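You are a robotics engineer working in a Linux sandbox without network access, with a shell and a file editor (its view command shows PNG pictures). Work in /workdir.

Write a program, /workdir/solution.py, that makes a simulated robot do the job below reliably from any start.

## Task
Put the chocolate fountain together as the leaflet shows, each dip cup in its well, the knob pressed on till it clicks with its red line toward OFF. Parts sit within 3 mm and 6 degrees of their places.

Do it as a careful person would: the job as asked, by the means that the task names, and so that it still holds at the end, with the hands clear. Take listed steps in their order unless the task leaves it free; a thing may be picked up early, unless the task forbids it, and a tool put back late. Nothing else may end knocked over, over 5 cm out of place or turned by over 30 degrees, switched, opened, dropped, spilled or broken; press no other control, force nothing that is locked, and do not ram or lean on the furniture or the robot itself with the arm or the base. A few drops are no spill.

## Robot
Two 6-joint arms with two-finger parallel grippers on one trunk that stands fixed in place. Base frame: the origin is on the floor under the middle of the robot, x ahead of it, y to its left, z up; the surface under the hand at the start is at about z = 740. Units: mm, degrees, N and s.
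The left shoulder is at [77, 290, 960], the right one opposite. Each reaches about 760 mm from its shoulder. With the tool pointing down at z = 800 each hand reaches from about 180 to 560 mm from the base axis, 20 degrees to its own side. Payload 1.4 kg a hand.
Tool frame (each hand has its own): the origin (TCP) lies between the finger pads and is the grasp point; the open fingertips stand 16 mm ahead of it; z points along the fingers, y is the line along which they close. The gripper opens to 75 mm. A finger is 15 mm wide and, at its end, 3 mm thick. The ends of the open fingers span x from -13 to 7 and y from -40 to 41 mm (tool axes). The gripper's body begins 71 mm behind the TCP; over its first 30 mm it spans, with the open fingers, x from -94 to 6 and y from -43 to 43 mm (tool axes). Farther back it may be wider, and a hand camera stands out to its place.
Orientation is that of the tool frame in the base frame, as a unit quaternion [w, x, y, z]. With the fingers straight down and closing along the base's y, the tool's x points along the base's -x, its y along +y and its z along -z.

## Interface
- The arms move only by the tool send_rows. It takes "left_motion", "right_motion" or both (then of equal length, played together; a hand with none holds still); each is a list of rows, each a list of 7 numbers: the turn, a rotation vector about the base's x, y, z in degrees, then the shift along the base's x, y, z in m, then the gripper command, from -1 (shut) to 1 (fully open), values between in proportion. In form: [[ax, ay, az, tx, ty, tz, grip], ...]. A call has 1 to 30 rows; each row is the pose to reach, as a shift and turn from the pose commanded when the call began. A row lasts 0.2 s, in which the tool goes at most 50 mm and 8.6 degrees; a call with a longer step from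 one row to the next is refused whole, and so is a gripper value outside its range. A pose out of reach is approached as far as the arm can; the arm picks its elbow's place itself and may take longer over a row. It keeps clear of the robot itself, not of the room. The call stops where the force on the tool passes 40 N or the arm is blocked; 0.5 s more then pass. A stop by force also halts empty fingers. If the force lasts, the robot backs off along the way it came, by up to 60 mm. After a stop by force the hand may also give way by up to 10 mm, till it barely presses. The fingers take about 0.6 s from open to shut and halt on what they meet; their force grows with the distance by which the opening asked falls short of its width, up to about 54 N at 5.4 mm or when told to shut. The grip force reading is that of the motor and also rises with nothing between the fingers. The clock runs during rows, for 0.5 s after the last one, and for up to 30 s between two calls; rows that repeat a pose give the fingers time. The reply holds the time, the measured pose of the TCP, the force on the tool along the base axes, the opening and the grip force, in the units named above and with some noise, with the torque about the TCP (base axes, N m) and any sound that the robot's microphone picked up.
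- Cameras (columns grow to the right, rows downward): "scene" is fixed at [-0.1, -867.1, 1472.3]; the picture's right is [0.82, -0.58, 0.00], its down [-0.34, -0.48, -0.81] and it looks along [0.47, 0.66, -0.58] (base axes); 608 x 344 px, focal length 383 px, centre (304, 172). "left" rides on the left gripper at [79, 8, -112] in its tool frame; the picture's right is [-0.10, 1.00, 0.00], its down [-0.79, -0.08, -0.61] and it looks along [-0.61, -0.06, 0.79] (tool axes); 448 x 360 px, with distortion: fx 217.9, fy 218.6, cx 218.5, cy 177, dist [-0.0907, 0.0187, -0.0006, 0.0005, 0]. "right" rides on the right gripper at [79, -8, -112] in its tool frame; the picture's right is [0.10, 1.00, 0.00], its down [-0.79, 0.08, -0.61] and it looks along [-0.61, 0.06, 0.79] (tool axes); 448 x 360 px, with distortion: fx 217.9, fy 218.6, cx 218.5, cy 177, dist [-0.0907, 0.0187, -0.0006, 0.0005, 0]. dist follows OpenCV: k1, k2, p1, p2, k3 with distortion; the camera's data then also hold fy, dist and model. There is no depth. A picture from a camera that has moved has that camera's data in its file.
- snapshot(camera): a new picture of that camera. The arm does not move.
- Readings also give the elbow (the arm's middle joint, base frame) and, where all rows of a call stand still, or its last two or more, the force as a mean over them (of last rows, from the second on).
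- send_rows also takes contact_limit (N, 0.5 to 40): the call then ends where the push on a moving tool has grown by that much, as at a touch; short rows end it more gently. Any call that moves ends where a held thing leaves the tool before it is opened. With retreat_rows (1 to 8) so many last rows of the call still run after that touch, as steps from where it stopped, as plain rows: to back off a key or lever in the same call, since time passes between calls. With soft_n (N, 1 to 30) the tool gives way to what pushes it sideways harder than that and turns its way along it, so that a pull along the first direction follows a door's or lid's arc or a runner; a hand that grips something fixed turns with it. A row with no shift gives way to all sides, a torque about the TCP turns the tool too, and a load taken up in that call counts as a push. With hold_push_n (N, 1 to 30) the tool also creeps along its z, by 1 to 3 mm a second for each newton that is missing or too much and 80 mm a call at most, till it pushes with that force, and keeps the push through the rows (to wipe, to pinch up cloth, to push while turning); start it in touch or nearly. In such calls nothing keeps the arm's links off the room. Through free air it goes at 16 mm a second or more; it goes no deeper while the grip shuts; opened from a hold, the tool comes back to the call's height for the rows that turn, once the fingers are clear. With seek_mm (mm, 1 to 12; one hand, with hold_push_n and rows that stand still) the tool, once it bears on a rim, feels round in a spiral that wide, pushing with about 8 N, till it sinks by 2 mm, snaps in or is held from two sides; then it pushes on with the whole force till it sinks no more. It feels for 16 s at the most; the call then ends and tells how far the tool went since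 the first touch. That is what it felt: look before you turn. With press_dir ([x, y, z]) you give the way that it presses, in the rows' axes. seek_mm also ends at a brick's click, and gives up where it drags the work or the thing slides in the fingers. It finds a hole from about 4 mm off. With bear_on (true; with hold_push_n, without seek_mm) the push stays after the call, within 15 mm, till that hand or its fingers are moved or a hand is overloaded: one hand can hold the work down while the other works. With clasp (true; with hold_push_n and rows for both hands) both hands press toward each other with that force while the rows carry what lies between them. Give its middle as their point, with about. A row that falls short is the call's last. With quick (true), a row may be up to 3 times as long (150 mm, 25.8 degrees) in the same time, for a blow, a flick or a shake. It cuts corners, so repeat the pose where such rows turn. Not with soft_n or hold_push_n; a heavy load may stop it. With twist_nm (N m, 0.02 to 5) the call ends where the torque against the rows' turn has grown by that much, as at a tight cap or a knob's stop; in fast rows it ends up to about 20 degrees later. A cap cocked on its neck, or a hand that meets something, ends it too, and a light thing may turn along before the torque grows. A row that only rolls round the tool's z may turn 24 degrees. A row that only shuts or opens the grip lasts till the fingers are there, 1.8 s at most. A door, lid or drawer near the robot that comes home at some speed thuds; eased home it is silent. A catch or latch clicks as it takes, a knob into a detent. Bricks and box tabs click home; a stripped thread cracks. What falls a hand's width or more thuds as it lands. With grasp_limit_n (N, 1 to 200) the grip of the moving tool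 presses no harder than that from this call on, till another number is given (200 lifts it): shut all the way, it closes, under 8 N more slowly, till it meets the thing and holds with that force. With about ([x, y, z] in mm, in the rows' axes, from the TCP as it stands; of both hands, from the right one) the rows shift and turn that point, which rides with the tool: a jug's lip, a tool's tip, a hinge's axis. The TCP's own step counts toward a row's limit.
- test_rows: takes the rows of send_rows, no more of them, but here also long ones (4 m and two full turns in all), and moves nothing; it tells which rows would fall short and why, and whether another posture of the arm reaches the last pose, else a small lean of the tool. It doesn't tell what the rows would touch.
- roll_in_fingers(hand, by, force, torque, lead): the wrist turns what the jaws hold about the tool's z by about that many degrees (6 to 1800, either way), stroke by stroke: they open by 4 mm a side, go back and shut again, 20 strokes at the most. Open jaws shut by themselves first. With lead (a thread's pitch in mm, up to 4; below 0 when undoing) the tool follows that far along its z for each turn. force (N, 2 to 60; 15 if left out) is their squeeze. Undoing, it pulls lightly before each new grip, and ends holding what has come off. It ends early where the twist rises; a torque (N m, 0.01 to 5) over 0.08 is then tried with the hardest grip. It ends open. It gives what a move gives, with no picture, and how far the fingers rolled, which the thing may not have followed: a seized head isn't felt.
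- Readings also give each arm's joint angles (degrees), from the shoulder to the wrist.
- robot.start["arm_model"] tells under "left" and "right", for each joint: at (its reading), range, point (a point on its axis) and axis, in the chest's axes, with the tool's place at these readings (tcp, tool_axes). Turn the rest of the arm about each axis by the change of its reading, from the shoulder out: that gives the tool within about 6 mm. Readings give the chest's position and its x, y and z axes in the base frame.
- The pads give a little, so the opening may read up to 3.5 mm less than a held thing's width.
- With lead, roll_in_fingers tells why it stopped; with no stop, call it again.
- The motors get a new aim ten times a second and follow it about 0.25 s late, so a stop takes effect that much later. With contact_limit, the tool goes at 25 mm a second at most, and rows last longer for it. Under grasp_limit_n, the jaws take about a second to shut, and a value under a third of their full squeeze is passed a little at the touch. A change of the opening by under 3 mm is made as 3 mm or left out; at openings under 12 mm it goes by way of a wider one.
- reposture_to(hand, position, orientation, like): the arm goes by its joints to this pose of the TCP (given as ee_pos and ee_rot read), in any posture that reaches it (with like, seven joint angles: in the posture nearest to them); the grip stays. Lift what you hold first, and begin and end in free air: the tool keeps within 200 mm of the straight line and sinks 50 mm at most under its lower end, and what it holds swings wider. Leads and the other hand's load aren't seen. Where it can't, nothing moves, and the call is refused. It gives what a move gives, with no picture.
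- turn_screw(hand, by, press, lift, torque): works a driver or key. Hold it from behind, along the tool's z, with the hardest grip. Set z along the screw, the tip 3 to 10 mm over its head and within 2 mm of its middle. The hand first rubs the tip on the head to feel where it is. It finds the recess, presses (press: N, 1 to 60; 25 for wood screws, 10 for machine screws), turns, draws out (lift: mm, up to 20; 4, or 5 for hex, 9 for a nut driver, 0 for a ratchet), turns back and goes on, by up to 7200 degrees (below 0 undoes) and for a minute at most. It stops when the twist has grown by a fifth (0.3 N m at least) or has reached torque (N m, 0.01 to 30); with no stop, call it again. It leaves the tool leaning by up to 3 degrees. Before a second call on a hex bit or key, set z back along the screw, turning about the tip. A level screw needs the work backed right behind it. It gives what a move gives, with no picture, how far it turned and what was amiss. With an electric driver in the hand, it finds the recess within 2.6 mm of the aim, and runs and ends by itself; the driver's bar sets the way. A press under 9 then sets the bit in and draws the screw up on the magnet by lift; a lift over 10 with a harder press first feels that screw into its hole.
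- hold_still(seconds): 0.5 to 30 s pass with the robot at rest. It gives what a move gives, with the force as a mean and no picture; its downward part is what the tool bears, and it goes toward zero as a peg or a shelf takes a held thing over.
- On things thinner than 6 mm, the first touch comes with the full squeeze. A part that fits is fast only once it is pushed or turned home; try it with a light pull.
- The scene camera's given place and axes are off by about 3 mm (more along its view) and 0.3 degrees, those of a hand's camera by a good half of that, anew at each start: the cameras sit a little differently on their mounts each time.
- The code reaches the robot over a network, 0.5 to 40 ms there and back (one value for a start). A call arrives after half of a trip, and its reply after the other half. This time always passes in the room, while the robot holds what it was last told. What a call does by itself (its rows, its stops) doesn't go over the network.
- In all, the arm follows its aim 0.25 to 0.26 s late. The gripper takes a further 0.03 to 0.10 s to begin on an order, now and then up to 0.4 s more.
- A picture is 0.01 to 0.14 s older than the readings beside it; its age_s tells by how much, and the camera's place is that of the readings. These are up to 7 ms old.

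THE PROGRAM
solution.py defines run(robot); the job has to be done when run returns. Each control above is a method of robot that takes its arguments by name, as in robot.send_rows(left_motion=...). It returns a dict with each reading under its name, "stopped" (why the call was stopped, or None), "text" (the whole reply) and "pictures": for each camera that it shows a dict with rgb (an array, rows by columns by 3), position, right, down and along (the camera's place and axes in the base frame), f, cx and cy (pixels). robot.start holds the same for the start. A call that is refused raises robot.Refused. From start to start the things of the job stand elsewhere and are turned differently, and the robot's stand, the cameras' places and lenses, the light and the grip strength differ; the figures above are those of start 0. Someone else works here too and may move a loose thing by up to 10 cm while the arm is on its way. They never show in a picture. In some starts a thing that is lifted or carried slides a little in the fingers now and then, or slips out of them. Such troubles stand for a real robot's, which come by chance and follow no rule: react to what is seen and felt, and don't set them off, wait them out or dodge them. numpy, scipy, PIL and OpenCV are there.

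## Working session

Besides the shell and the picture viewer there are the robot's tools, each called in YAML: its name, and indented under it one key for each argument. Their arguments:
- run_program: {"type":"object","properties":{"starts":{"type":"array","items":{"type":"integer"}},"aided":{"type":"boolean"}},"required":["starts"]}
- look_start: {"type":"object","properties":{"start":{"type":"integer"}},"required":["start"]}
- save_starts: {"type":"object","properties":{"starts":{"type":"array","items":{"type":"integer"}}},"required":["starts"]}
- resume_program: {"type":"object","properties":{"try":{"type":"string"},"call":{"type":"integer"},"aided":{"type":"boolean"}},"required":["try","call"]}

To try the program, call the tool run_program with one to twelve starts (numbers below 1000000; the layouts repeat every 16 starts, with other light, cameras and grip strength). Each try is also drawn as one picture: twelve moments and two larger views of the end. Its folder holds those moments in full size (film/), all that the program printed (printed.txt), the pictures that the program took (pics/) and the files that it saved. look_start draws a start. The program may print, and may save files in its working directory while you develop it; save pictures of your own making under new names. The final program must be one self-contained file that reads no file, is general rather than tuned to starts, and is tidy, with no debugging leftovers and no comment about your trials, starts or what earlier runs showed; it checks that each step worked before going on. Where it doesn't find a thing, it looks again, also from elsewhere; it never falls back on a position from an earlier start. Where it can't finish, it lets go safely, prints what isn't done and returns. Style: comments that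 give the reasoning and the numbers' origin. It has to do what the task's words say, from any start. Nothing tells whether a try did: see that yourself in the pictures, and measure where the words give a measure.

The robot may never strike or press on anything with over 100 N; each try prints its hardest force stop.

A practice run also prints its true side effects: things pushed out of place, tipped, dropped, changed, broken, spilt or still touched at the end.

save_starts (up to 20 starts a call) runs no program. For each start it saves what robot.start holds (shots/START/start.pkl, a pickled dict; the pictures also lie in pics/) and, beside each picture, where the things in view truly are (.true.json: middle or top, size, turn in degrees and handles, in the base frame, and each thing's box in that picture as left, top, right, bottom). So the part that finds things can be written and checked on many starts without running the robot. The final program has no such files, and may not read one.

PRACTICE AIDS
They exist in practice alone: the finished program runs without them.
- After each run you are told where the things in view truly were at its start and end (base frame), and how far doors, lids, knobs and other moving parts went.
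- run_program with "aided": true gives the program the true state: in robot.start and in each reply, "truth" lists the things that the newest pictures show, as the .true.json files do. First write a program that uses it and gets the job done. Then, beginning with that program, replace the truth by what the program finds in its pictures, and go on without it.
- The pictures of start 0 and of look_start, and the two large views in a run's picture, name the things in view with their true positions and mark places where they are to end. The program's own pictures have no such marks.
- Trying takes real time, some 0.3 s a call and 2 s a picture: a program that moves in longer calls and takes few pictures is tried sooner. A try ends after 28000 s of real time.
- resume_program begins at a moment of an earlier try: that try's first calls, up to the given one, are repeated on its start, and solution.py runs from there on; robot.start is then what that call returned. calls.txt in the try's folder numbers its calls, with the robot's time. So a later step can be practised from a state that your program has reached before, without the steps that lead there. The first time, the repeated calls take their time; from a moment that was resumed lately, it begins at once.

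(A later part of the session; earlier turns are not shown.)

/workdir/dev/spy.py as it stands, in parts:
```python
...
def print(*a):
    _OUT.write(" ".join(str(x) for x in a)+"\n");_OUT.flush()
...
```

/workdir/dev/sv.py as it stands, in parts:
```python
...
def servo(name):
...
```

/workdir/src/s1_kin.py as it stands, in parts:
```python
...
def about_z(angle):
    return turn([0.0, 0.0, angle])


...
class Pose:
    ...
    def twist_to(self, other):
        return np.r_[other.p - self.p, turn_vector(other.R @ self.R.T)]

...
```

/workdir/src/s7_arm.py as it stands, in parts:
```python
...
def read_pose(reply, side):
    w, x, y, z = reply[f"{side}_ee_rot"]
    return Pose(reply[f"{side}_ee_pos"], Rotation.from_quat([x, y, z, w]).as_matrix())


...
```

```bash
cd /workdir/dev; python3 - <<'E'
from sv import *
D=servo('016_start0')[-156:]
B=about_z(30)
def e(d):t=d['aim'].twist_to(read_pose(d['r'],'left'));return np.r_[B@t[:3],B@t[3:]]
for g in range(6):
    for o in (0,1):
        G=D[g*16+o:g*16+16:2];E=np.array([e(d) for d in G]);J=np.array([d['Q'][-1]-d['q'] for d in G]);print(g,o,E.mean(0),E.std(0),'|',J.mean(0),J.std(0))
np.set_printoptions(precision=2,floatmode='fixed')
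for d in D[0:8]+D[96:156:2]:print(d['i'],e(d),d['Q'][-1]-d['q'],d['r']['chest position'])
E
```

```text
0 0 [-0.55 -0.4  -2.35 -0.06  0.33  0.24] [0.44 0.37 0.82 0.05 0.12 0.04] | [ 0.06 -0.15 -0.16 -0.02 -0.12  0.28] [0.05 0.16 0.26 0.15 0.07 0.04]
0 1 [ 0.18 -0.51 -0.95 -0.07 -0.19  0.25] [0.49 0.51 1.07 0.03 0.19 0.04] | [ 0.07  0.24 -0.68  0.64 -0.13  0.3 ] [0.06 0.2  0.31 0.21 0.04 0.06]
1 0 [-0.48  0.13 -0.97 -0.02  0.2   0.22] [0.36 0.44 1.48 0.08 0.12 0.1 ] | [ 0.   -0.06 -0.04 -0.09 -0.11  0.2 ] [0.06 0.1  0.39 0.26 0.06 0.11]
1 1 [ 0.12  0.12  0.4  -0.02 -0.31  0.16] [0.17 0.33 0.42 0.07 0.08 0.11] | [-0.    0.33 -0.57  0.55 -0.07  0.14] [0.03 0.08 0.15 0.15 0.06 0.13]
2 0 [-0.7   0.32 -1.9   0.08  0.37  0.07] [0.38 0.33 0.73 0.04 0.11 0.04] | [-0.   -0.17 -0.01 -0.19 -0.1   0.01] [0.04 0.13 0.21 0.14 0.04 0.05]
2 1 [ 0.18  0.22 -0.18  0.07 -0.26  0.08] [0.34 0.14 0.7  0.03 0.05 0.06] | [ 0.01  0.28 -0.61  0.58 -0.11  0.04] [0.01 0.11 0.28 0.17 0.06 0.04]
3 0 [-0.41  0.27 -1.09  0.04  0.29  0.  ] [0.37 0.54 0.61 0.03 0.11 0.08] | [-0.02 -0.19  0.17 -0.27 -0.02 -0.04] [0.06 0.08 0.17 0.13 0.06 0.04]
3 1 [ 0.34  0.26 -0.42  0.03 -0.24  0.03] [0.42 0.25 0.67 0.05 0.08 0.06] | [-0.02  0.22 -0.55  0.57 -0.03 -0.01] [0.04 0.12 0.32 0.2  0.08 0.05]
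4 0 [-0.87  0.59 -3.17  0.02  0.54  0.01] [0.53 0.69 0.84 0.05 0.12 0.08] | [-0.07 -0.32  0.01 -0.23  0.02 -0.06] [0.09 0.06 0.21 0.18 0.07 0.04]
4 1 [ 0.02  0.09  2.    0.05 -0.54 -0.06] [0.3  0.63 0.92 0.05 0.14 0.05] | [-0.    0.56 -0.67  0.64  0.   -0.08] [0.09 0.1  0.19 0.19 0.1  0.06]
5 0 [-0.49  0.57 -0.77  0.03  0.23 -0.03] [0.38 0.49 0.86 0.05 0.05 0.06] | [-0.06 -0.11  0.09 -0.22  0.02 -0.09] [0.06 0.11 0.31 0.2  0.08 0.05]
5 1 [ 0.3   0.67  0.45  0.01 -0.3  -0.04] [0.54 0.47 1.46 0.03 0.23 0.05] | [-0.09  0.26 -0.44  0.48  0.07 -0.11] [0.06 0.13 0.27 0.18 0.04 0.03]
2 [-0.65 -0.60 -4.25 -0.09  0.64  0.27] [ 0.08 -0.42 -0.05 -0.17 -0.13  0.34] [0.0, -0.0, 960.0]
3 [ 1.23 -1.25 -0.35 -0.08 -0.37  0.30] [ 0.16  0.12 -0.42  0.68 -0.20  0.43] [0.0, -0.0, 960.0]
4 [ 0.16 -0.60 -2.05  0.00  0.29  0.27] [ 0.11 -0.31  0.15 -0.12 -0.22  0.31] [0.0, -0.0, 960.0]
5 [ 0.51 -0.40 -0.45 -0.01 -0.09  0.24] [ 0.08 -0.01 -0.12  0.22 -0.17  0.26] [0.0, -0.0, 960.0]
6 [-0.18 -0.21 -1.85 -0.10  0.26  0.24] [ 0.02 -0.19 -0.02 -0.05 -0.06  0.27] [0.0, -0.0, 960.0]
7 [-0.12  0.28 -3.05 -0.07  0.15  0.25] [-0.03 -0.00 -0.64  0.49 -0.06  0.22] [0.0, -0.0, 960.0]
8 [-0.02  0.11 -1.75  0.00  0.29  0.27] [ 0.02 -0.27  0.15 -0.17 -0.17  0.24] [0.0, -0.0, 960.0]
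9 [-0.03 -0.47 -2.15 -0.04  0.02  0.23] [ 0.07  0.10 -0.65  0.54 -0.14  0.27] [0.0, -0.0, 960.0]
98 [ 0.16  0.21  0.35 -0.04 -0.13 -0.04] [-0.04  0.10 -0.14  0.17  0.08 -0.04] [0.0, -0.0, 960.0]
100 [ 0.02 -0.56  1.65  0.13 -0.20 -0.10] [ 0.10  0.16  0.03  0.01 -0.10 -0.07] [0.0, -0.0, 960.0]
102 [-0.14 -0.08  0.25  0.07  0.01 -0.12] [ 0.02  0.02  0.03 -0.06 -0.00 -0.12] [0.0, -0.0, 960.0]
104 [-0.93 -0.30 -1.95 -0.02  0.36 -0.12] [ 0.02 -0.08 -0.17 -0.11  0.08 -0.07] [0.0, -0.0, 960.0]
106 [-0.71  0.52 -3.35 -0.02  0.36 -0.12] [-0.09 -0.10 -0.47  0.20  0.13 -0.15] [0.0, -0.0, 960.0]
108 [-0.18 -0.21 -0.85  0.01  0.25 -0.11] [ 0.01 -0.22  0.26 -0.29  0.05 -0.08] [0.0, -0.0, 960.0]
110 [-0.95 -0.08 -2.55 -0.03  0.39 -0.09] [-0.01 -0.10 -0.26 -0.03  0.08 -0.07] [0.0, -0.0, 960.0]
112 [ 0.03  0.02 -1.35 -0.02  0.36 -0.12] [-0.03 -0.39  0.45 -0.43  0.10 -0.10] [0.0, -0.0, 960.0]
114 [-0.45 -0.95 -2.05  0.11  0.28 -0.07] [ 0.15 -0.14 -0.13 -0.01 -0.13 -0.00] [0.0, -0.0, 960.0]
116 [-0.86 -0.03 -2.65  0.08  0.39 -0.08] [ 0.02 -0.13 -0.24 -0.02 -0.03 -0.10] [0.0, -0.0, 960.0]
118 [-0.74  0.96 -2.25  0.04  0.41  0.05] [-0.10 -0.21 -0.02 -0.19 -0.01 -0.06] [0.0, -0.0, 960.0]
120 [-0.30  0.41 -1.05  0.01  0.25 -0.11] [-0.06 -0.18  0.14 -0.22  0.09 -0.14] [0.0, -0.0, 960.0]
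122 [-0.60  0.12 -1.45 -0.02  0.36 -0.12] [-0.04 -0.20  0.14 -0.29  0.10 -0.11] [0.0, -0.0, 960.0]
124 [-0.66  0.43 -2.25 -0.02  0.36 -0.12] [-0.08 -0.18 -0.09 -0.10  0.13 -0.15] [0.0, -0.0, 960.0]
126 [-0.24 -0.71 -1.35  0.11  0.28 -0.07] [ 0.12 -0.22  0.16 -0.22 -0.12 -0.03] [0.0, -0.0, 960.0]
128 [-0.62 -0.24 -2.25  0.08  0.39 -0.08] [ 0.05 -0.22 -0.01 -0.16 -0.05 -0.08] [0.0, -0.0, 960.0]
130 [-0.62 -0.24 -2.25  0.08  0.39 -0.08] [ 0.05 -0.22 -0.01 -0.16 -0.05 -0.08] [0.0, -0.0, 960.0]
132 [-0.62 -0.24 -2.25  0.08  0.39 -0.08] [ 0.05 -0.22 -0.01 -0.16 -0.05 -0.08] [0.0, -0.0, 960.0]
134 [-0.71 -0.29 -2.25  0.08  0.39 -0.08] [ 0.05 -0.20 -0.04 -0.15 -0.05 -0.07] [0.0, -0.0, 960.0]
136 [-0.71 -0.29 -2.25  0.08  0.39 -0.08] [ 0.05 -0.20 -0.04 -0.15 -0.05 -0.07] [0.0, -0.0, 960.0]
138 [-0.71 -0.29 -2.24  0.08  0.39 -0.08] [ 0.05 -0.20 -0.04 -0.15 -0.05 -0.07] [0.0, -0.0, 960.0]
140 [-0.71 -0.29 -2.22  0.08  0.39 -0.08] [ 0.05 -0.20 -0.04 -0.15 -0.05 -0.07] [0.0, -0.0, 960.0]
142 [-0.71 -0.29 -2.20  0.08  0.39 -0.08] [ 0.05 -0.20 -0.03 -0.16 -0.05 -0.07] [0.0, -0.0, 960.0]
144 [-0.85 -0.25 -2.18  0.08  0.39 -0.08] [ 0.05 -0.16 -0.09 -0.14 -0.05 -0.08] [0.0, -0.0, 960.0]
146 [-0.85 -0.25 -2.16  0.08  0.39 -0.08] [ 0.05 -0.16 -0.08 -0.15 -0.05 -0.08] [0.0, -0.0, 960.0]
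148 [-0.85 -0.25 -2.14  0.08  0.39 -0.08] [ 0.05 -0.16 -0.08 -0.15 -0.05 -0.08] [0.0, -0.0, 960.0]
150 [-0.85 -0.25 -2.12  0.08  0.39 -0.08] [ 0.05 -0.16 -0.07 -0.16 -0.05 -0.08] [0.0, -0.0, 960.0]
152 [-0.85 -0.25 -2.10  0.08  0.39 -0.08] [ 0.05 -0.16 -0.07 -0.16 -0.05 -0.08] [0.0, -0.0, 960.0]
154 [-0.85 -0.25 -2.08  0.08  0.39 -0.08] [ 0.05 -0.16 -0.06 -0.16 -0.05 -0.08] [0.0, -0.0, 960.0]
156 [-0.82  0.11 -2.06  0.08  0.39 -0.08] [ 0.01 -0.17 -0.05 -0.17 -0.03 -0.11] [0.0, -0.0, 960.0]
```

```bash
cd /workdir; ls; ls dev runs; wc -l src/*.py; cat build.py; cat src/s1*.py src/s2*.py
```

```text
build.py
dev
mont.py
pics
runs
shots
solution.py
src
start0
tab.py
v
dev:
004_start0_x.pkl
004_start0_xx.pkl
004_start4_x.pkl
004_start4_xx.pkl
F.pkl
an6.py
base0.py
base1.py
base2.py
col.pkl
e1.py
e2.py
e3.py
e4.py
e5.py
e6.py
e7.py
ed.py
fake.py
fit0.py
fit1.py
fit2.py
fit3.py
fit4.py
fit5.py
kin.py
leaf.py
lib.py
off.py
rp.py
spy.py
stiff.py
sv.py
t1.py
t2.py
t3.py
t4.py
t5.py
t6.py
t7.py
t8.py

runs:
002_start2
003_start0
004_start0
004_start4
005_start0
006_start0
007_start0
008_start16
008_start17
008_start18
008_start19
008_start20
008_start21
008_start22
008_start23
008_start24
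008_start25
008_start26
008_start27
009_start28
009_start29
009_start30
009_start31
010_start16
011_start0
012_start0
013_start0
014_start0
014_start1
015_start0
015_start1
016_start0
  151 src/s1_kin.py
  168 src/s2_shapes.py
   97 src/s3_picture.py
  204 src/s4_world.py
  193 src/s5_find.py
  178 src/s6_plan.py
  136 src/s7_arm.py
  305 src/s8_job.py
 1432 total
import glob,sys,re
s=''.join(open(f).read() for f in sorted(glob.glob('/workdir/src/s*.py')))
if 'final' in sys.argv: s=''.join(l for l in s.splitlines(True) if not l.rstrip().endswith('#dbg'))
else: s+=open('/workdir/dev/spy.py').read()
for a in sys.argv[1:]:
    if a.endswith('.py'): s+='\n'+open(a).read()
compile(s,'solution.py','exec');open('/workdir/solution.py','w').write(s);print(len(s.splitlines()),'lines')
import functools
import itertools

import cv2
import numpy as np
from numpy.lib.stride_tricks import sliding_window_view
from scipy.optimize import minimize
from scipy.spatial.distance import cdist
from scipy.spatial.transform import Rotation

TABLE_Z = 740.0
UP = np.array([0.0, 0.0, 1.0])
SIDES = ("left", "right")


# ---------------------------------------------------------------- geometry

def turn(vector):
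    """Rotation matrix of a rotation vector in degrees."""
    return cv2.Rodrigues(np.radians(np.asarray(vector, float)))[0]


def turn_vector(matrix):
    return Rotation.from_matrix(matrix).as_rotvec(degrees=True)


def about_z(angle):
    return turn([0.0, 0.0, angle])


def wrap(angle):
    return (angle + 180.0) % 360.0 - 180.0


def bearing(vector):
    return float(np.degrees(np.arctan2(vector[1], vector[0])))


def unit(vectors):
    return vectors / (np.linalg.norm(vectors, axis=-1, keepdims=True) + 1e-12)


class Pose:
    """A frame: origin p in mm, axes as the columns of R."""

    def __init__(self, p, R=None):
        self.p = np.array(p, float)
        self.R = np.eye(3) if R is None else np.array(R, float)

    def __matmul__(self, other):
        return Pose(self.p + self.R @ other.p, self.R @ other.R)

    def inverse(self):
        return Pose(-self.R.T @ self.p, self.R.T)

    def to_world(self, points):
        return np.asarray(points, float) @ self.R.T + self.p

    def to_local(self, points):
        return (np.asarray(points, float) - self.p) @ self.R

    def shifted(self, shift):
        return Pose(self.p + shift, self.R)

    def twisted(self, twist):
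        """Shifted by twist[:3] and turned by twist[3:] about its own origin."""
        return Pose(self.p + twist[:3], turn(twist[3:]) @ self.R)

    def twist_to(self, other):
        return np.r_[other.p - self.p, turn_vector(other.R @ self.R.T)]

    def nudged(self, twist):
        """Like twisted, for a twist given in this frame's own axes."""
        return self @ Pose(twist[:3], turn(twist[3:]))

    def leverage(self):
        """Maps a small nudge of this frame to a twist about the base's origin."""
        arm = np.radians(np.cross(self.p, self.R.T).T)
        return np.block([[self.R, arm], [np.zeros((3, 3)), self.R]])

    def lean(self):
        return float(np.degrees(np.arccos(np.clip(self.R[2, 2], -1.0, 1.0))))


def tool_axes(heading, tilt):
    """Jaws level, fingers tilted from straight down toward the heading."""
    return about_z(heading) @ turn([0.0, -tilt, 0.0]) @ np.diag([-1.0, 1.0, -1.0])


# -------------------------------------------------------------- kinematics

class Chain:
    """One arm's kinematics. Lengths and joint ranges are those of arm_model.

    The angles are: heading of the arm's plane, shoulder, elbow and wrist
    pitch (as the robot reads them), side swing and roll of the wrist.
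    """

    SHOULDER, UPPER, FORE, WRIST, HAND, TCP_OFFSET = 20.0, 264.0, 252.3, 73.9, 166.4, 44.0
    STRAIGHT = 13.76  # elbow reading at which upper arm and forearm are in line
    LOW = np.array([-140.0, -88.0, 22.0, -88.0, -88.0, -118.0])  # a straighter elbow steers poorly
    HIGH = np.array([140.0, 118.0, 175.0, 88.0, 88.0, 118.0])

    def __init__(self, foot):
        self.foot = np.array(foot, float)

    def frames(self, q, errors=None):
        """The foot's frame, the frame after each joint, and the TCP's pose.

        errors holds a nudge for each of the first seven.
        """
        steps = ((self.foot, [0, 0, 0]),
                 ([0, 0, 0], [0, 0, q[0]]),
                 ([self.SHOULDER, 0, 0], [0, q[1] - 90.0, 0]),
                 ([self.UPPER, 0, 0], [0, q[2] - self.STRAIGHT, 0]),
                 ([self.FORE, 0, 0], [0, q[3] + self.STRAIGHT, 0]),
                 ([self.WRIST, 0, 0], [0, 0, q[4]]),
                 ([0, 0, 0], [q[5], 0, 0]))
        frame, frames = Pose([0, 0, 0]), []
        for link, (shift, rotation) in enumerate(steps):
            frame = frame @ Pose(shift, turn(rotation))
            if errors is not None:
                frame = frame.nudged(errors[link])
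            frames.append(frame)
        tool = Pose([self.HAND, 0, -self.TCP_OFFSET], [[0, 0, 1], [0, 1, 0], [-1, 0, 0]])
        return frames + [frame @ tool]

    def pose(self, q):
        return self.frames(q)[-1]

    def solve(self, pose):
        """Elbow-up joint angles for a TCP pose. The farther it is out of reach, the more the elbow is overbent."""
        wrist = pose.to_world([-self.TCP_OFFSET, 0.0, -self.HAND]) - self.foot
        heading = bearing(wrist)
        axes = about_z(-heading) @ pose.R
        pitch = np.degrees(np.arctan2(-axes[2, 2], axes[0, 2]))
        swing = np.degrees(np.arcsin(np.clip(axes[1, 2], -1.0, 1.0)))
        jaws = about_z(-swing) @ turn([0.0, -pitch, 0.0]) @ axes[:, 1]
        roll = np.degrees(np.arctan2(jaws[2], jaws[1]))
        out = np.hypot(*wrist[:2]) - self.SHOULDER - self.WRIST * np.cos(np.radians(pitch))
        rise = wrist[2] + self.WRIST * np.sin(np.radians(pitch))
        cosine = (out**2 + rise**2 - self.UPPER**2 - self.FORE**2) / (2 * self.UPPER * self.FORE)
        bend = np.arccos(max(cosine, -1.0)) if cosine < 1.0 else -np.arccosh(cosine)
        lift = np.arctan2(rise, out) + np.arctan2(self.FORE * np.sin(bend),
                                                  self.UPPER + self.FORE * np.cos(bend))
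        shoulder, elbow = 90.0 - np.degrees(lift), np.degrees(bend) + self.STRAIGHT
        return np.array([heading, shoulder, elbow, pitch + 90.0 - shoulder - elbow, swing, roll])

    def margin(self, q):
        """Degrees left to the nearest joint limit."""
        return float(np.minimum(q - self.LOW, self.HIGH - q).min())


# ------------------------------------------------------------------ shapes

class Lathe:
    """A solid of revolution about z.

    Its section is a run of (radius, height, shows) corners that goes up the
    inside and down the outside; a corner that shows is seen as a ring.
    """

    def __init__(self, corners, place=(0, 0, 0)):
        corners = np.array(corners, float)
        self.pose = Pose(place)
        self.corners, self.rings = corners[:, :2], corners[corners[:, 2] > 0, :2]
        self.start, self.end = self.corners[:-1], self.corners[1:].copy()
        self.end[self.end[:, 1] == self.start[:, 1], 1] -= 0.01  # a flat face is a very flat cone
        self.slope = (self.end[:, 0] - self.start[:, 0]) / (self.end[:, 1] - self.start[:, 1])
        self.low = np.minimum(self.start[:, 1], self.end[:, 1])
        self.high = np.maximum(self.start[:, 1], self.end[:, 1])
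        self.bound = np.hypot(*self.corners.T).max()

    def edges(self, eye):
        """Points on the rings and on the outline seen from eye, and the step from each to the next."""
        lines = []
        for radius, height in self.rings:
            angles = np.linspace(0, 2 * np.pi, int(np.clip(1.6 * radius, 16, 56)), endpoint=False)
            out = np.c_[np.cos(angles), np.sin(angles), 0 * angles] * radius
            lines.append((out + height * UP, np.cross(UP, out) * angles[1]))
        for start, end, slope in zip(self.start, self.end, self.slope):
            grazing = (start[0] + slope * (eye[2] - start[1])) / np.hypot(*eye[:2])
            if start[1] - end[1] > 4 and abs(grazing) < 0.95:
                for angle in np.arctan2(eye[1], eye[0]) + np.arccos(grazing) * np.array([1, -1]):
                    axes = np.array([[np.cos(angle), np.sin(angle), 0], UP])
                    lines.append(line_points(start @ axes, end @ axes, 3.0))
        return lines

    def hides(self, points, rays):
        """Whether the ray from each point meets the solid (a quadratic for each cone)."""
        radius = self.start[:, 0] + self.slope * (points[:, 2:] - self.start[:, 1])
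        growth = self.slope * rays[:, 2:]
        a = (rays[:, :2]**2).sum(1, keepdims=True) - growth**2 + 1e-12
        b = (points[:, :2] * rays[:, :2]).sum(1, keepdims=True) - radius * growth
        square = b**2 - a * ((points[:, :2]**2).sum(1, keepdims=True) - radius**2)
        way = (-b + np.sqrt(np.abs(square)) * np.array([1, -1])[:, None, None]) / a
        height = points[:, 2:] + way * rays[:, 2:]
        return ((square > 0) & (way > 2.0) & (height >= self.low) & (height <= self.high)).any((0, 2))

    def distance(self, points):
        """Each point's distance from the surface; below 0 within its outside."""
        offsets = np.c_[np.hypot(points[:, 0], points[:, 1]), points[:, 2]][:, None] - self.start
        sides = self.end - self.start
        shares = (offsets[..., 0] * sides[:, 0] + offsets[..., 1] * sides[:, 1]) / (sides**2).sum(1)
        gaps = np.hypot(*(offsets - shares.clip(0, 1)[..., None] * sides).T).min(0, initial=np.inf)
        within = ((points[:, 2:] > self.low) & (points[:, 2:] < self.high)
                  & (offsets[..., 0] < self.slope * offsets[..., 1])).any(1)
        return np.where(within, -gaps, gaps)


class Block:
    """A box that stands on the origin of its frame."""

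    def __init__(self, size, pose=None):
        self.size = np.array(size, float)
        self.pose = (pose or Pose([0, 0, 0])) @ Pose(UP * self.size / 2)
        self.bound = np.linalg.norm(self.size) / 2

    def edges(self, eye):
        corners = np.array(list(itertools.product((-0.5, 0.5), repeat=3))) * self.size
        return [line_points(a, b, 10.0) for a, b in itertools.combinations(corners, 2)
                if (a != b).sum() == 1 and np.linalg.norm(a - b) > 20]

    def hides(self, points, rays):
        ways = (self.size / 2 * np.array([1, -1])[:, None, None] - points) / (rays + 1e-12)
        return ways.max(0).min(1) > np.maximum(ways.min(0).max(1), 0.0) + 1.0

    def distance(self, points):
        beyond = np.abs(points) - self.size / 2
        return np.linalg.norm(beyond.clip(0), axis=1) + beyond.max(1).clip(None, 0)


class Balls:
    """Balls (x, y, z and radius) that are only to be kept clear of."""

    def __init__(self, balls):
        self.pose = Pose(balls[:, :3].mean(0))
        self.centres, self.radii = balls[:, :3] - self.pose.p, balls[:, 3]
        self.bound = (np.linalg.norm(self.centres, axis=1) + self.radii).max()

    def distance(self, points):
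        return (cdist(points, self.centres) - self.radii).min(1)


def line_points(start, end, spacing):
    count = max(2, int(np.linalg.norm(end - start) / spacing))
    step = (end - start) / count
    return start + (np.arange(count)[:, None] + 0.5) * step, np.tile(step, (count, 1))


class Kind:
    """What a thing looks like, and how it is held: by this width, at this height."""

    def __init__(self, colour, solids, width=None, grip_height=None):
        self.colour, self.solids = colour, solids
        self.width, self.grip_height = width, grip_height
        points = np.vstack([solid.pose.to_world(line[0]) for solid in solids
                            for line in solid.edges(np.array([1e4, 0, 0]))])
        self.radius, self.height = np.hypot(*points[:, :2].T).max(), points[:, 2].max()


# The sizes (mm) were measured in close pictures from the hand cameras.
SPIGOT = 8.0                          # each part of the tower sinks this far over the one below
PLATE = (170.0, 320.0, 26.0)          # base frame of the fountain: x points away from the knob
HOUSING_X, HOUSING_TOP = 17.6, 74.0
SHAFT_X = -67.0
WELLS = {"teal cup": (40.0, 118.2), "pink cup": (-40.0, 118.2),    # the leaflet's FROM ABOVE
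         "purple cup": (40.0, -118.2), "yellow cup": (-40.0, -118.2)}
LEAFLET_LEAN = 27.0
RED_LINE_Z = 17.8                     # over the knob's foot


def tube(height, *below):
    """The tower's tube, with its spigot on top and these corners under its shoulder."""
    shoulder = height - SPIGOT
    return Lathe([(12.2, 0, 0), (12.2, height, 1), (16.4, height - 0.2, 1), (16.4, shoulder, 1),
                  (21, shoulder, 1), *below])


def tier(radius):
    return Kind("pale", [tube(32, (21, 10.7, 1), (radius, 1.6, 1), (radius, 0, 0))], 42, 21)


def cup(colour):
    section = [(0, 3, 0), (18.6, 3, 0), (22.3, 46, 1), (24, 46, 1), (20.2, 0, 1)]
    return Kind(colour, [Lathe(section)], 46, 36)


KINDS = {
    "base": Kind("dark", [
        Block(PLATE),
        Lathe([(12, 50, 0), (12, HOUSING_TOP, 1), (16.6, HOUSING_TOP, 1), (16.6, 66, 1), (49.6, 66, 1),
               (56.5, 53.5, 1), (56.5, 36.6, 1), (56.5, 26, 0)], (HOUSING_X, 0, 0)),
        Lathe([(0, 36, 0), (3, 36, 0), (3, 26, 0)], (SHAFT_X, 0, 0)),
        *[Lathe([(22.4, PLATE[2], 1)], (x, y, 0)) for x, y in WELLS.values()]]),
    "leaflet": Kind("pale", [Block((1, 420, 297), Pose([0, 0, 0], turn([0, LEAFLET_LEAN, 0])))]),
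    "holder": Kind("wood", [Block((80, 80, 8)), Block((44, 44, 52), Pose([0, 0, 8]))]),
    "knob": Kind("pale", [Lathe([(0, 17.5, 0), (10.8, 17.5, 1), (11.3, 0, 1)])], 22, 14),
    "basin": Kind("pale", [tube(58, (21, 2.6, 1)),
                           Lathe([(21, 2, 0), (54, 2, 0), (71.1, 33, 1), (75.5, 33, 1), (56, 0, 0)])],
                  42, 44),
    "long sleeve": Kind("dark", [tube(44, (21, 0, 1))], 42, 24),
    "short sleeve": Kind("pale", [tube(30, (21, 0, 1))], 42, 16),
    "large tier": tier(56), "medium tier": tier(46), "small tier": tier(36),
    "crown": Kind("dark", [Lathe([(6.5, 13, 0), (6.5, 16, 1), (18, 16, 1), (25, 26, 1), (27, 26, 1),
                                  (26.5, 15, 1), (21, 15, 0), (21, 0, 1)])], 54, 21),
    "auger": Kind("pale", [Lathe([(0, 233, 0), (5, 233, 1), (5, 0, 1)])], 10, 224),
    **{name: cup(name.split()[0]) for name in WELLS},
}


def finger_points(gap, side):
    """Points on one finger, a wedge, in the tool frame; its outline is from the other hand's camera."""
    points = []
    for z in (16, 8, 0, -10, -20, -30, -40, -51, -62):
        back, thickness = (np.interp(-z, (-16, 0, 40, 62), values) for values in ((-3, -13, -55, -94), (3, 6, 19, 27)))
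        points += [(x, side * (gap / 2 + y), z) for x in np.linspace(7, back, int((39 - back) / 16))
                   for y in (0, thickness)]
    return np.array(points)
```

```bash
cd /workdir; cat src/s3*.py src/s4*.py
```

```text
# ---------------------------------------------------------------- pictures

# Logarithms of red/green, blue/green and brightness, less those of the table top, which takes
# out the light and each camera's cast: mean and spread, as sampled on the things themselves.
COLOURS = {"table": ((0.0, 0.0, -0.05), (0.05, 0.05, 0.35)),
           "pale": ((0.19, 0.13, 0.1), (0.06, 0.07, 0.5)),
           "dark": ((0.5, -0.01, -1.0), (0.12, 0.09, 0.4)),
           "wood": ((0.36, -0.18, 0.0), (0.06, 0.07, 0.3)),
           "teal": ((-0.8, 0.23, -0.7), (0.25, 0.07, 0.6)),
           "pink": ((0.76, 0.45, -0.2), (0.18, 0.09, 0.6)),
           "purple": ((0.47, 0.87, -0.7), (0.1, 0.16, 0.6)),
           "yellow": ((0.39, -1.05, -0.5), (0.1, 0.25, 0.6))}
LABELS = {colour: label for label, colour in enumerate(COLOURS)}
TABLE, UNSEEN = LABELS["table"], -1


class Picture:
    """A hand camera's picture, with the joint angles at which it was taken."""

    def __init__(self, data, side, q, gap, mount):
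        self.side, self.q, self.rgb = side, q, data["rgb"]
        self.focal = np.array([data["f"], data.get("fy", data["f"])])
        self.centre = np.array([data["cx"], data["cy"]]) - 0.5  # pixel middles are whole numbers here
        self.lens = data.get("dist", np.zeros(5))
        # The offset keeps the grain of dark areas from counting as contrast.
        self.tone = cv2.GaussianBlur(2 * np.log(self.rgb.astype(np.float32) + 120), (0, 0), 0.7)
        self.free = self.clear_of_hand(gap, mount)
        logs = np.log(cv2.GaussianBlur(self.rgb.astype(np.float32), (0, 0), 0.8) + 10)
        self.hue = logs @ np.array([[1, 0, 1 / 3], [-1, -1, 1 / 3], [0, 1, 1 / 3]], np.float32)
        self.labels = None

    def label(self, table_hue):
        """Give each pixel its likeliest colour."""
        costs = [(((self.hue - table_hue - mean) / spread)**2 + 2 * np.log(spread)).sum(-1)
                 for mean, spread in np.array(list(COLOURS.values()), np.float32)]
        self.labels = np.where(self.free, np.argmin(costs, axis=0), UNSEEN).astype(np.int8)

    def labels_at(self, camera, points):
        return lookup(self.labels, self.project(camera, points))

    def project(self, camera, points):
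        x, y, z = np.moveaxis(camera.to_local(points), -1, 0)
        z = np.maximum(z, np.hypot(x, y) / 2.5 + 1e-6)  # what lies beside or behind lands outside the picture
        x, y = x / z, y / z
        k1, k2, p1, p2, k3 = self.lens
        square = x * x + y * y
        gain = 1 + square * (k1 + square * (k2 + square * k3)) + 2 * (p2 * x + p1 * y)
        return np.stack([(x * gain + square * p2) * self.focal[0] + self.centre[0],
                         (y * gain + square * p1) * self.focal[1] + self.centre[1]], -1)

    def clear_of_hand(self, gap, mount):
        """1 where the picture shows neither its own border nor the gripper."""
        free = np.zeros(self.rgb.shape[:2], np.uint8)
        free[1:-1, 1:-1] = 1
        rail = np.array(list(itertools.product((7, -94), (-45, 45), (-60, -100))))
        for corners in (finger_points(gap, 1), finger_points(gap, -1), rail):
            hull = cv2.convexHull(np.round(self.project(mount, corners)).astype(np.int32))
            cv2.fillConvexPoly(free, hull, 0)
        return cv2.erode(free, np.ones((7, 7), np.uint8))

    def shows(self, pixels):
        return lookup(self.free, pixels) > 0

    def find_edges(self, pixels, normals, reach):
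        """How far along each normal the nearest clear edge lies, and how clear it is (0 to 1)."""
        offsets = np.arange(-np.ceil(reach.max()) - 1, np.ceil(reach.max()) + 1.1, 0.25)
        across = (pixels[:, None] + normals[:, None] * offsets[:, None]).astype(np.float32)
        along = (normals[:, None, ::-1] * [-1, 1]).astype(np.float32)
        profile = sum(cv2.remap(self.tone, across + step * along, None, cv2.INTER_CUBIC,
                                borderMode=cv2.BORDER_REPLICATE) for step in (-1, 0, 1)) / 3
        slope = np.linalg.norm(profile[:, 4:] - profile[:, :-4], axis=-1)
        before, here, after, offsets = slope[:, :-2], slope[:, 1:-1], slope[:, 2:], offsets[3:-3]
        peaks = here * ((here >= before) & (here > after) & (np.abs(offsets) <= reach[:, None]))
        best = np.arange(len(pixels)), (peaks * np.exp(-1.4 * (offsets / reach[:, None])**2)).argmax(1)
        bend = np.minimum(before[best] - 2 * here[best] + after[best], -1e-9)
        between = np.clip(0.5 * (before[best] - after[best]) / bend, -1, 1)
        return offsets[best[1]] + 0.25 * between, np.clip((peaks[best] - 0.025) / 0.1, 0, 1)

    def find_outline(self, colour, pixels, normals, reach):
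        """Like find_edges, but only for a thing's outline against the table, which can be told from far off."""
        outward = np.where(((pixels - pixels.mean(0)) * normals).sum(1) < 0, -1.0, 1.0)[:, None]
        normals, offsets = normals * outward, np.arange(-24.0, 25.0)
        outermost = (pixels @ normals.T).max(0) - (pixels * normals).sum(1) < 1.0
        labels = lookup(self.labels, pixels[:, None] + normals[:, None] * offsets[:, None])
        inside, outside = (sliding_window_view(labels == LABELS[name], 4, axis=1).mean(2) for name in (colour, "table"))
        steps, offsets = inside[:, :-5] * outside[:, 5:], offsets[4:-4]
        best = np.arange(len(pixels)), (steps * np.exp(-0.2 * (offsets / reach[:, None])**2)
                                        * (np.abs(offsets) <= reach[:, None])).argmax(1)
        return offsets[best[1]] * outward[:, 0], (steps[best] > 0.5) * outermost


def lookup(image, pixels):
    """The image's values at these pixels; outside it, those of its border."""
    index = (pixels + 0.5).astype(np.int32)
    return image[index[..., 1].clip(0, image.shape[0] - 1), index[..., 0].clip(0, image.shape[1] - 1)]


# --------------------------------------------------------------- estimator

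class Thing:
    """A thing in the room. Its pose is `anchor`, nudged by its six numbers of the state.

    The anchor is given in its carrier's frame: the room (None), a hand's side or another thing.
    """

    def __init__(self, name, slot):
        self.name, self.kind, self.slot = name, KINDS[name], slot
        self.anchor = self.carrier = None
        self.placed = False
        self.mark = None  # of the knob: degrees from its own x to its red line


class World:
    """One Kalman filter over the arms' errors and the poses of all things.

    The hands are read up to a centimetre and some degrees from where they are,
    while the parts have about a millimetre of play. So each picture is matched
    edge by edge to the shapes above, which tells both where the things are and
    how the readings err.
    """

    FOOT_DOUBT = (7.0, 1.0)    # mm and degrees by which an arm's foot may differ from the model
    LINK_DOUBT = (2.0, 0.7)    # the same for each link
    JOINT_DOUBT = 3.0          # degrees by which a joint's zero may be off
    SAG_DOUBT = 2.0            # degrees a pitch joint gives under an arm reaching 500 mm
    MOUNT_DOUBT = (1.5, 0.25)  # the hand camera's mount
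    REST_DOUBT = (0.7, 0.2)    # what the model leaves over; it changes with the posture
    EDGE_DOUBT = 1.0           # pixels, for an edge point with no other within 4 pixels
    JOINT_AXES = (2, 1, 1, 1, 2, 0)

    def __init__(self, chains, mounts, names):
        self.chains, self.mounts = chains, mounts
        self.q = dict.fromkeys(SIDES)
        doubts = []

        def slot(values):
            doubts.extend(values)
            return np.arange(len(doubts) - len(values), len(doubts))

        link_doubts = np.tile(np.repeat(self.LINK_DOUBT, 3), (7, 1))
        link_doubts[0] = np.repeat(self.FOOT_DOUBT, 3)
        link_doubts[np.arange(1, 7), np.add(self.JOINT_AXES, 3)] = self.JOINT_DOUBT
        self.links = {side: np.array([slot(row) for row in link_doubts]) for side in SIDES}
        self.sag = {side: slot([self.SAG_DOUBT] * 3) for side in SIDES}
        self.mount = {side: slot(np.repeat(self.MOUNT_DOUBT, 3)) for side in SIDES}
        self.rest = {side: slot(np.repeat(self.REST_DOUBT, 3)) for side in SIDES}
        self.things = [Thing(name, slot(np.zeros(6))) for name in names]
        self.state, self.spread = np.zeros(len(doubts)), np.diag(np.square(doubts))

    def __getitem__(self, name):
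        return next(thing for thing in self.things if thing.name == name)

    def known(self):
        return [thing for thing in self.things if thing.anchor is not None]

    def put(self, thing, anchor, doubt, carrier=None):
        """Start a thing's estimate afresh."""
        thing.anchor, thing.carrier = anchor, carrier
        self.state[thing.slot] = self.spread[thing.slot] = self.spread[:, thing.slot] = 0.0
        self.loosen(thing.slot, doubt)

    def loosen(self, slot, doubt):
        self.spread[slot, slot] += np.square(doubt)

    def moved(self, side, q):
        """Note new joint angles. The leftover error fades over some 20 degrees of travel."""
        if self.q[side] is not None:
            kept = np.exp(-np.linalg.norm(q - self.q[side]) / 20.0)
            slot = self.rest[side]
            self.state[slot] *= kept
            self.spread[slot] *= kept
            self.spread[:, slot] *= kept
            self.loosen(slot, np.repeat(self.REST_DOUBT, 3) * np.sqrt(1 - kept**2))
        self.q[side] = q

    # Each frame comes with its effect: the twist it makes for a change of the state.

    def nudge(self, pose, effect, slot):
        pose, effect = pose.nudged(self.state[slot]), effect.copy()
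        effect[:, slot] += pose.leverage()
        return pose, effect

    def link_frames(self, side, q):
        """Where the links truly are at these readings, and the load on each pitch joint."""
        chain = self.chains[side]
        slopes = np.radians(np.cumsum(q[1:4]) - [90.0, 90.0 + chain.STRAIGHT, 90.0])
        spans = np.cos(slopes) * [chain.UPPER, chain.FORE, chain.WRIST + 60.0]  # out to the hand's mass
        loads = np.cumsum(spans[::-1])[::-1] / 500.0
        errors = self.state[self.links[side]]
        errors[2:5, 4] += loads * self.state[self.sag[side]]
        return chain.frames(q, errors), loads

    def joints_for(self, side, pose, rounds=3):
        """The joint readings at which the hand truly has this pose."""
        chain = self.chains[side]
        q = chain.solve(pose)
        for _ in range(rounds):
            true = self.link_frames(side, q)[0][-1].nudged(self.state[self.rest[side]])
            q = chain.solve(pose @ true.inverse() @ chain.pose(q))
        return q

    def hand_frame(self, side, q=None):
        frames, loads = self.link_frames(side, self.q[side] if q is None else q)
        effect = np.zeros((6, len(self.state)))
        for frame, slot in zip(frames, self.links[side]):
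            effect[:, slot] = frame.leverage()
        effect[:, self.sag[side]] = effect[:, self.links[side][2:5, 4]] * loads
        return self.nudge(frames[-1], effect, self.rest[side])

    def camera_frame(self, side, q=None):
        hand, effect = self.hand_frame(side, q)
        return self.nudge(hand @ self.mounts[side], effect, self.mount[side])

    def frame(self, thing):
        if thing.carrier is None:
            return self.nudge(thing.anchor, np.zeros((6, len(self.state))), thing.slot)
        pose, effect = self.hand_frame(thing.carrier) if thing.carrier in SIDES else self.frame(thing.carrier)
        return self.nudge(pose @ thing.anchor, effect, thing.slot)

    def pose(self, thing):
        return self.frame(thing)[0]

    def hand(self, side):
        return self.hand_frame(side)[0]

    def camera(self, picture):
        return self.camera_frame(picture.side, picture.q)[0]

    def solids(self, without=()):
        """Every known thing's solids with their poses."""
        poses = [(thing, self.pose(thing)) for thing in self.known() if thing not in without]
        return [(solid, pose @ solid.pose) for thing, pose in poses for solid in thing.kind.solids]

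    def hidden(self, points, eye, solids):
        rays, hidden = unit(eye - points), np.zeros(len(points), bool)
        for solid, pose in solids:
            hidden |= solid.hides(pose.to_local(points), rays @ pose.R)
        return hidden

    def visible_edges(self, picture, things):
        """For each thing, the edge points that the picture should show and their steps, in its frame."""
        camera, solids, edges = self.camera(picture), self.solids(), {}
        for thing in things:
            pose = self.pose(thing)
            lines = [(solid.pose.to_world(points), steps @ solid.pose.R.T) for solid in thing.kind.solids
                     for points, steps in solid.edges((pose @ solid.pose).to_local(camera.p))]
            points, steps = (np.vstack(part) for part in zip(*lines))
            keep = picture.shows(picture.project(camera, pose.to_world(points)))
            keep[keep] = ~self.hidden(pose.to_world(points[keep]), camera.p, solids)
            if keep.sum() >= 8:
                edges[thing] = points[keep], steps[keep]
        return edges

    def pixel_rows(self, picture, thing, points, normals):
        """How far each of the thing's points moves along its normal in the picture, per unit of the state."""
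        (camera, camera_effect), (pose, effect) = self.camera_frame(picture.side, picture.q), self.frame(thing)
        points = pose.to_world(points)
        moves = picture.project(camera, points + 0.01 * np.eye(3)[:, None]) - picture.project(camera, points)
        gradient = (moves * normals).sum(-1).T / 0.01
        return np.c_[gradient, np.radians(np.cross(points, gradient))] @ (effect - camera_effect)

    def weigh_in(self, prior, rows, misses, weights, tolerance):
        """Set the state from the prior and these measurements, with outliers weighed down.

        Returns the spread that goes with it.
        """
        misses, trust = misses + rows @ (self.state - prior), weights
        for softness in (4.0, 2.0, 1.0, 1.0):
            trust = weights / (1 + ((misses - rows @ (self.state - prior)) / (softness * tolerance))**2)
            spread = np.linalg.solve(np.eye(len(prior)) + self.spread @ (rows.T * trust) @ rows, self.spread)
            self.state = prior + spread @ rows.T @ (trust * misses)
        return (spread + spread.T) / 2

    def match(self, picture, things, rough=False):
        """Fit the state to the edges of these things. Returns the share of each one's edges that fit.

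        A rough fit goes by their outlines against the table alone, and reaches three times as far.
        """
        self.moved(picture.side, picture.q)
        edges = self.visible_edges(picture, things)
        prior, spread, shares = self.state.copy(), self.spread, {}
        scale = 3.0 if rough else 1.0
        for least in (3.0, 2.0, 1.5, 1.5) if edges else ():
            camera, found = self.camera(picture), []
            for thing, (points, steps) in edges.items():
                pose = self.pose(thing)
                pixels = picture.project(camera, pose.to_world(points))
                strides = picture.project(camera, pose.to_world(points + steps)) - pixels
                normals = unit(strides[:, ::-1] * [-1, 1])
                rows = self.pixel_rows(picture, thing, points, normals)
                reach = np.clip(2.5 * np.sqrt(np.abs(((rows @ spread) * rows).sum(1))), least * scale, 7.0 * scale)
                misses, clear = (picture.find_outline(thing.kind.colour, pixels, normals, reach) if rough
                                 else picture.find_edges(pixels, normals, reach))
                lengths = np.minimum(np.linalg.norm(strides, axis=1) / 4.0, 1.0)
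                shares[thing] = np.average((np.abs(misses) < scale) & (clear > 0.15), weights=lengths)
                found.append((rows, misses, clear * lengths / (scale * self.EDGE_DOUBT)**2))
            spread = self.weigh_in(prior, *(np.concatenate(part) for part in zip(*found)), 0.6 * scale)
        self.spread = spread
        return shares
```

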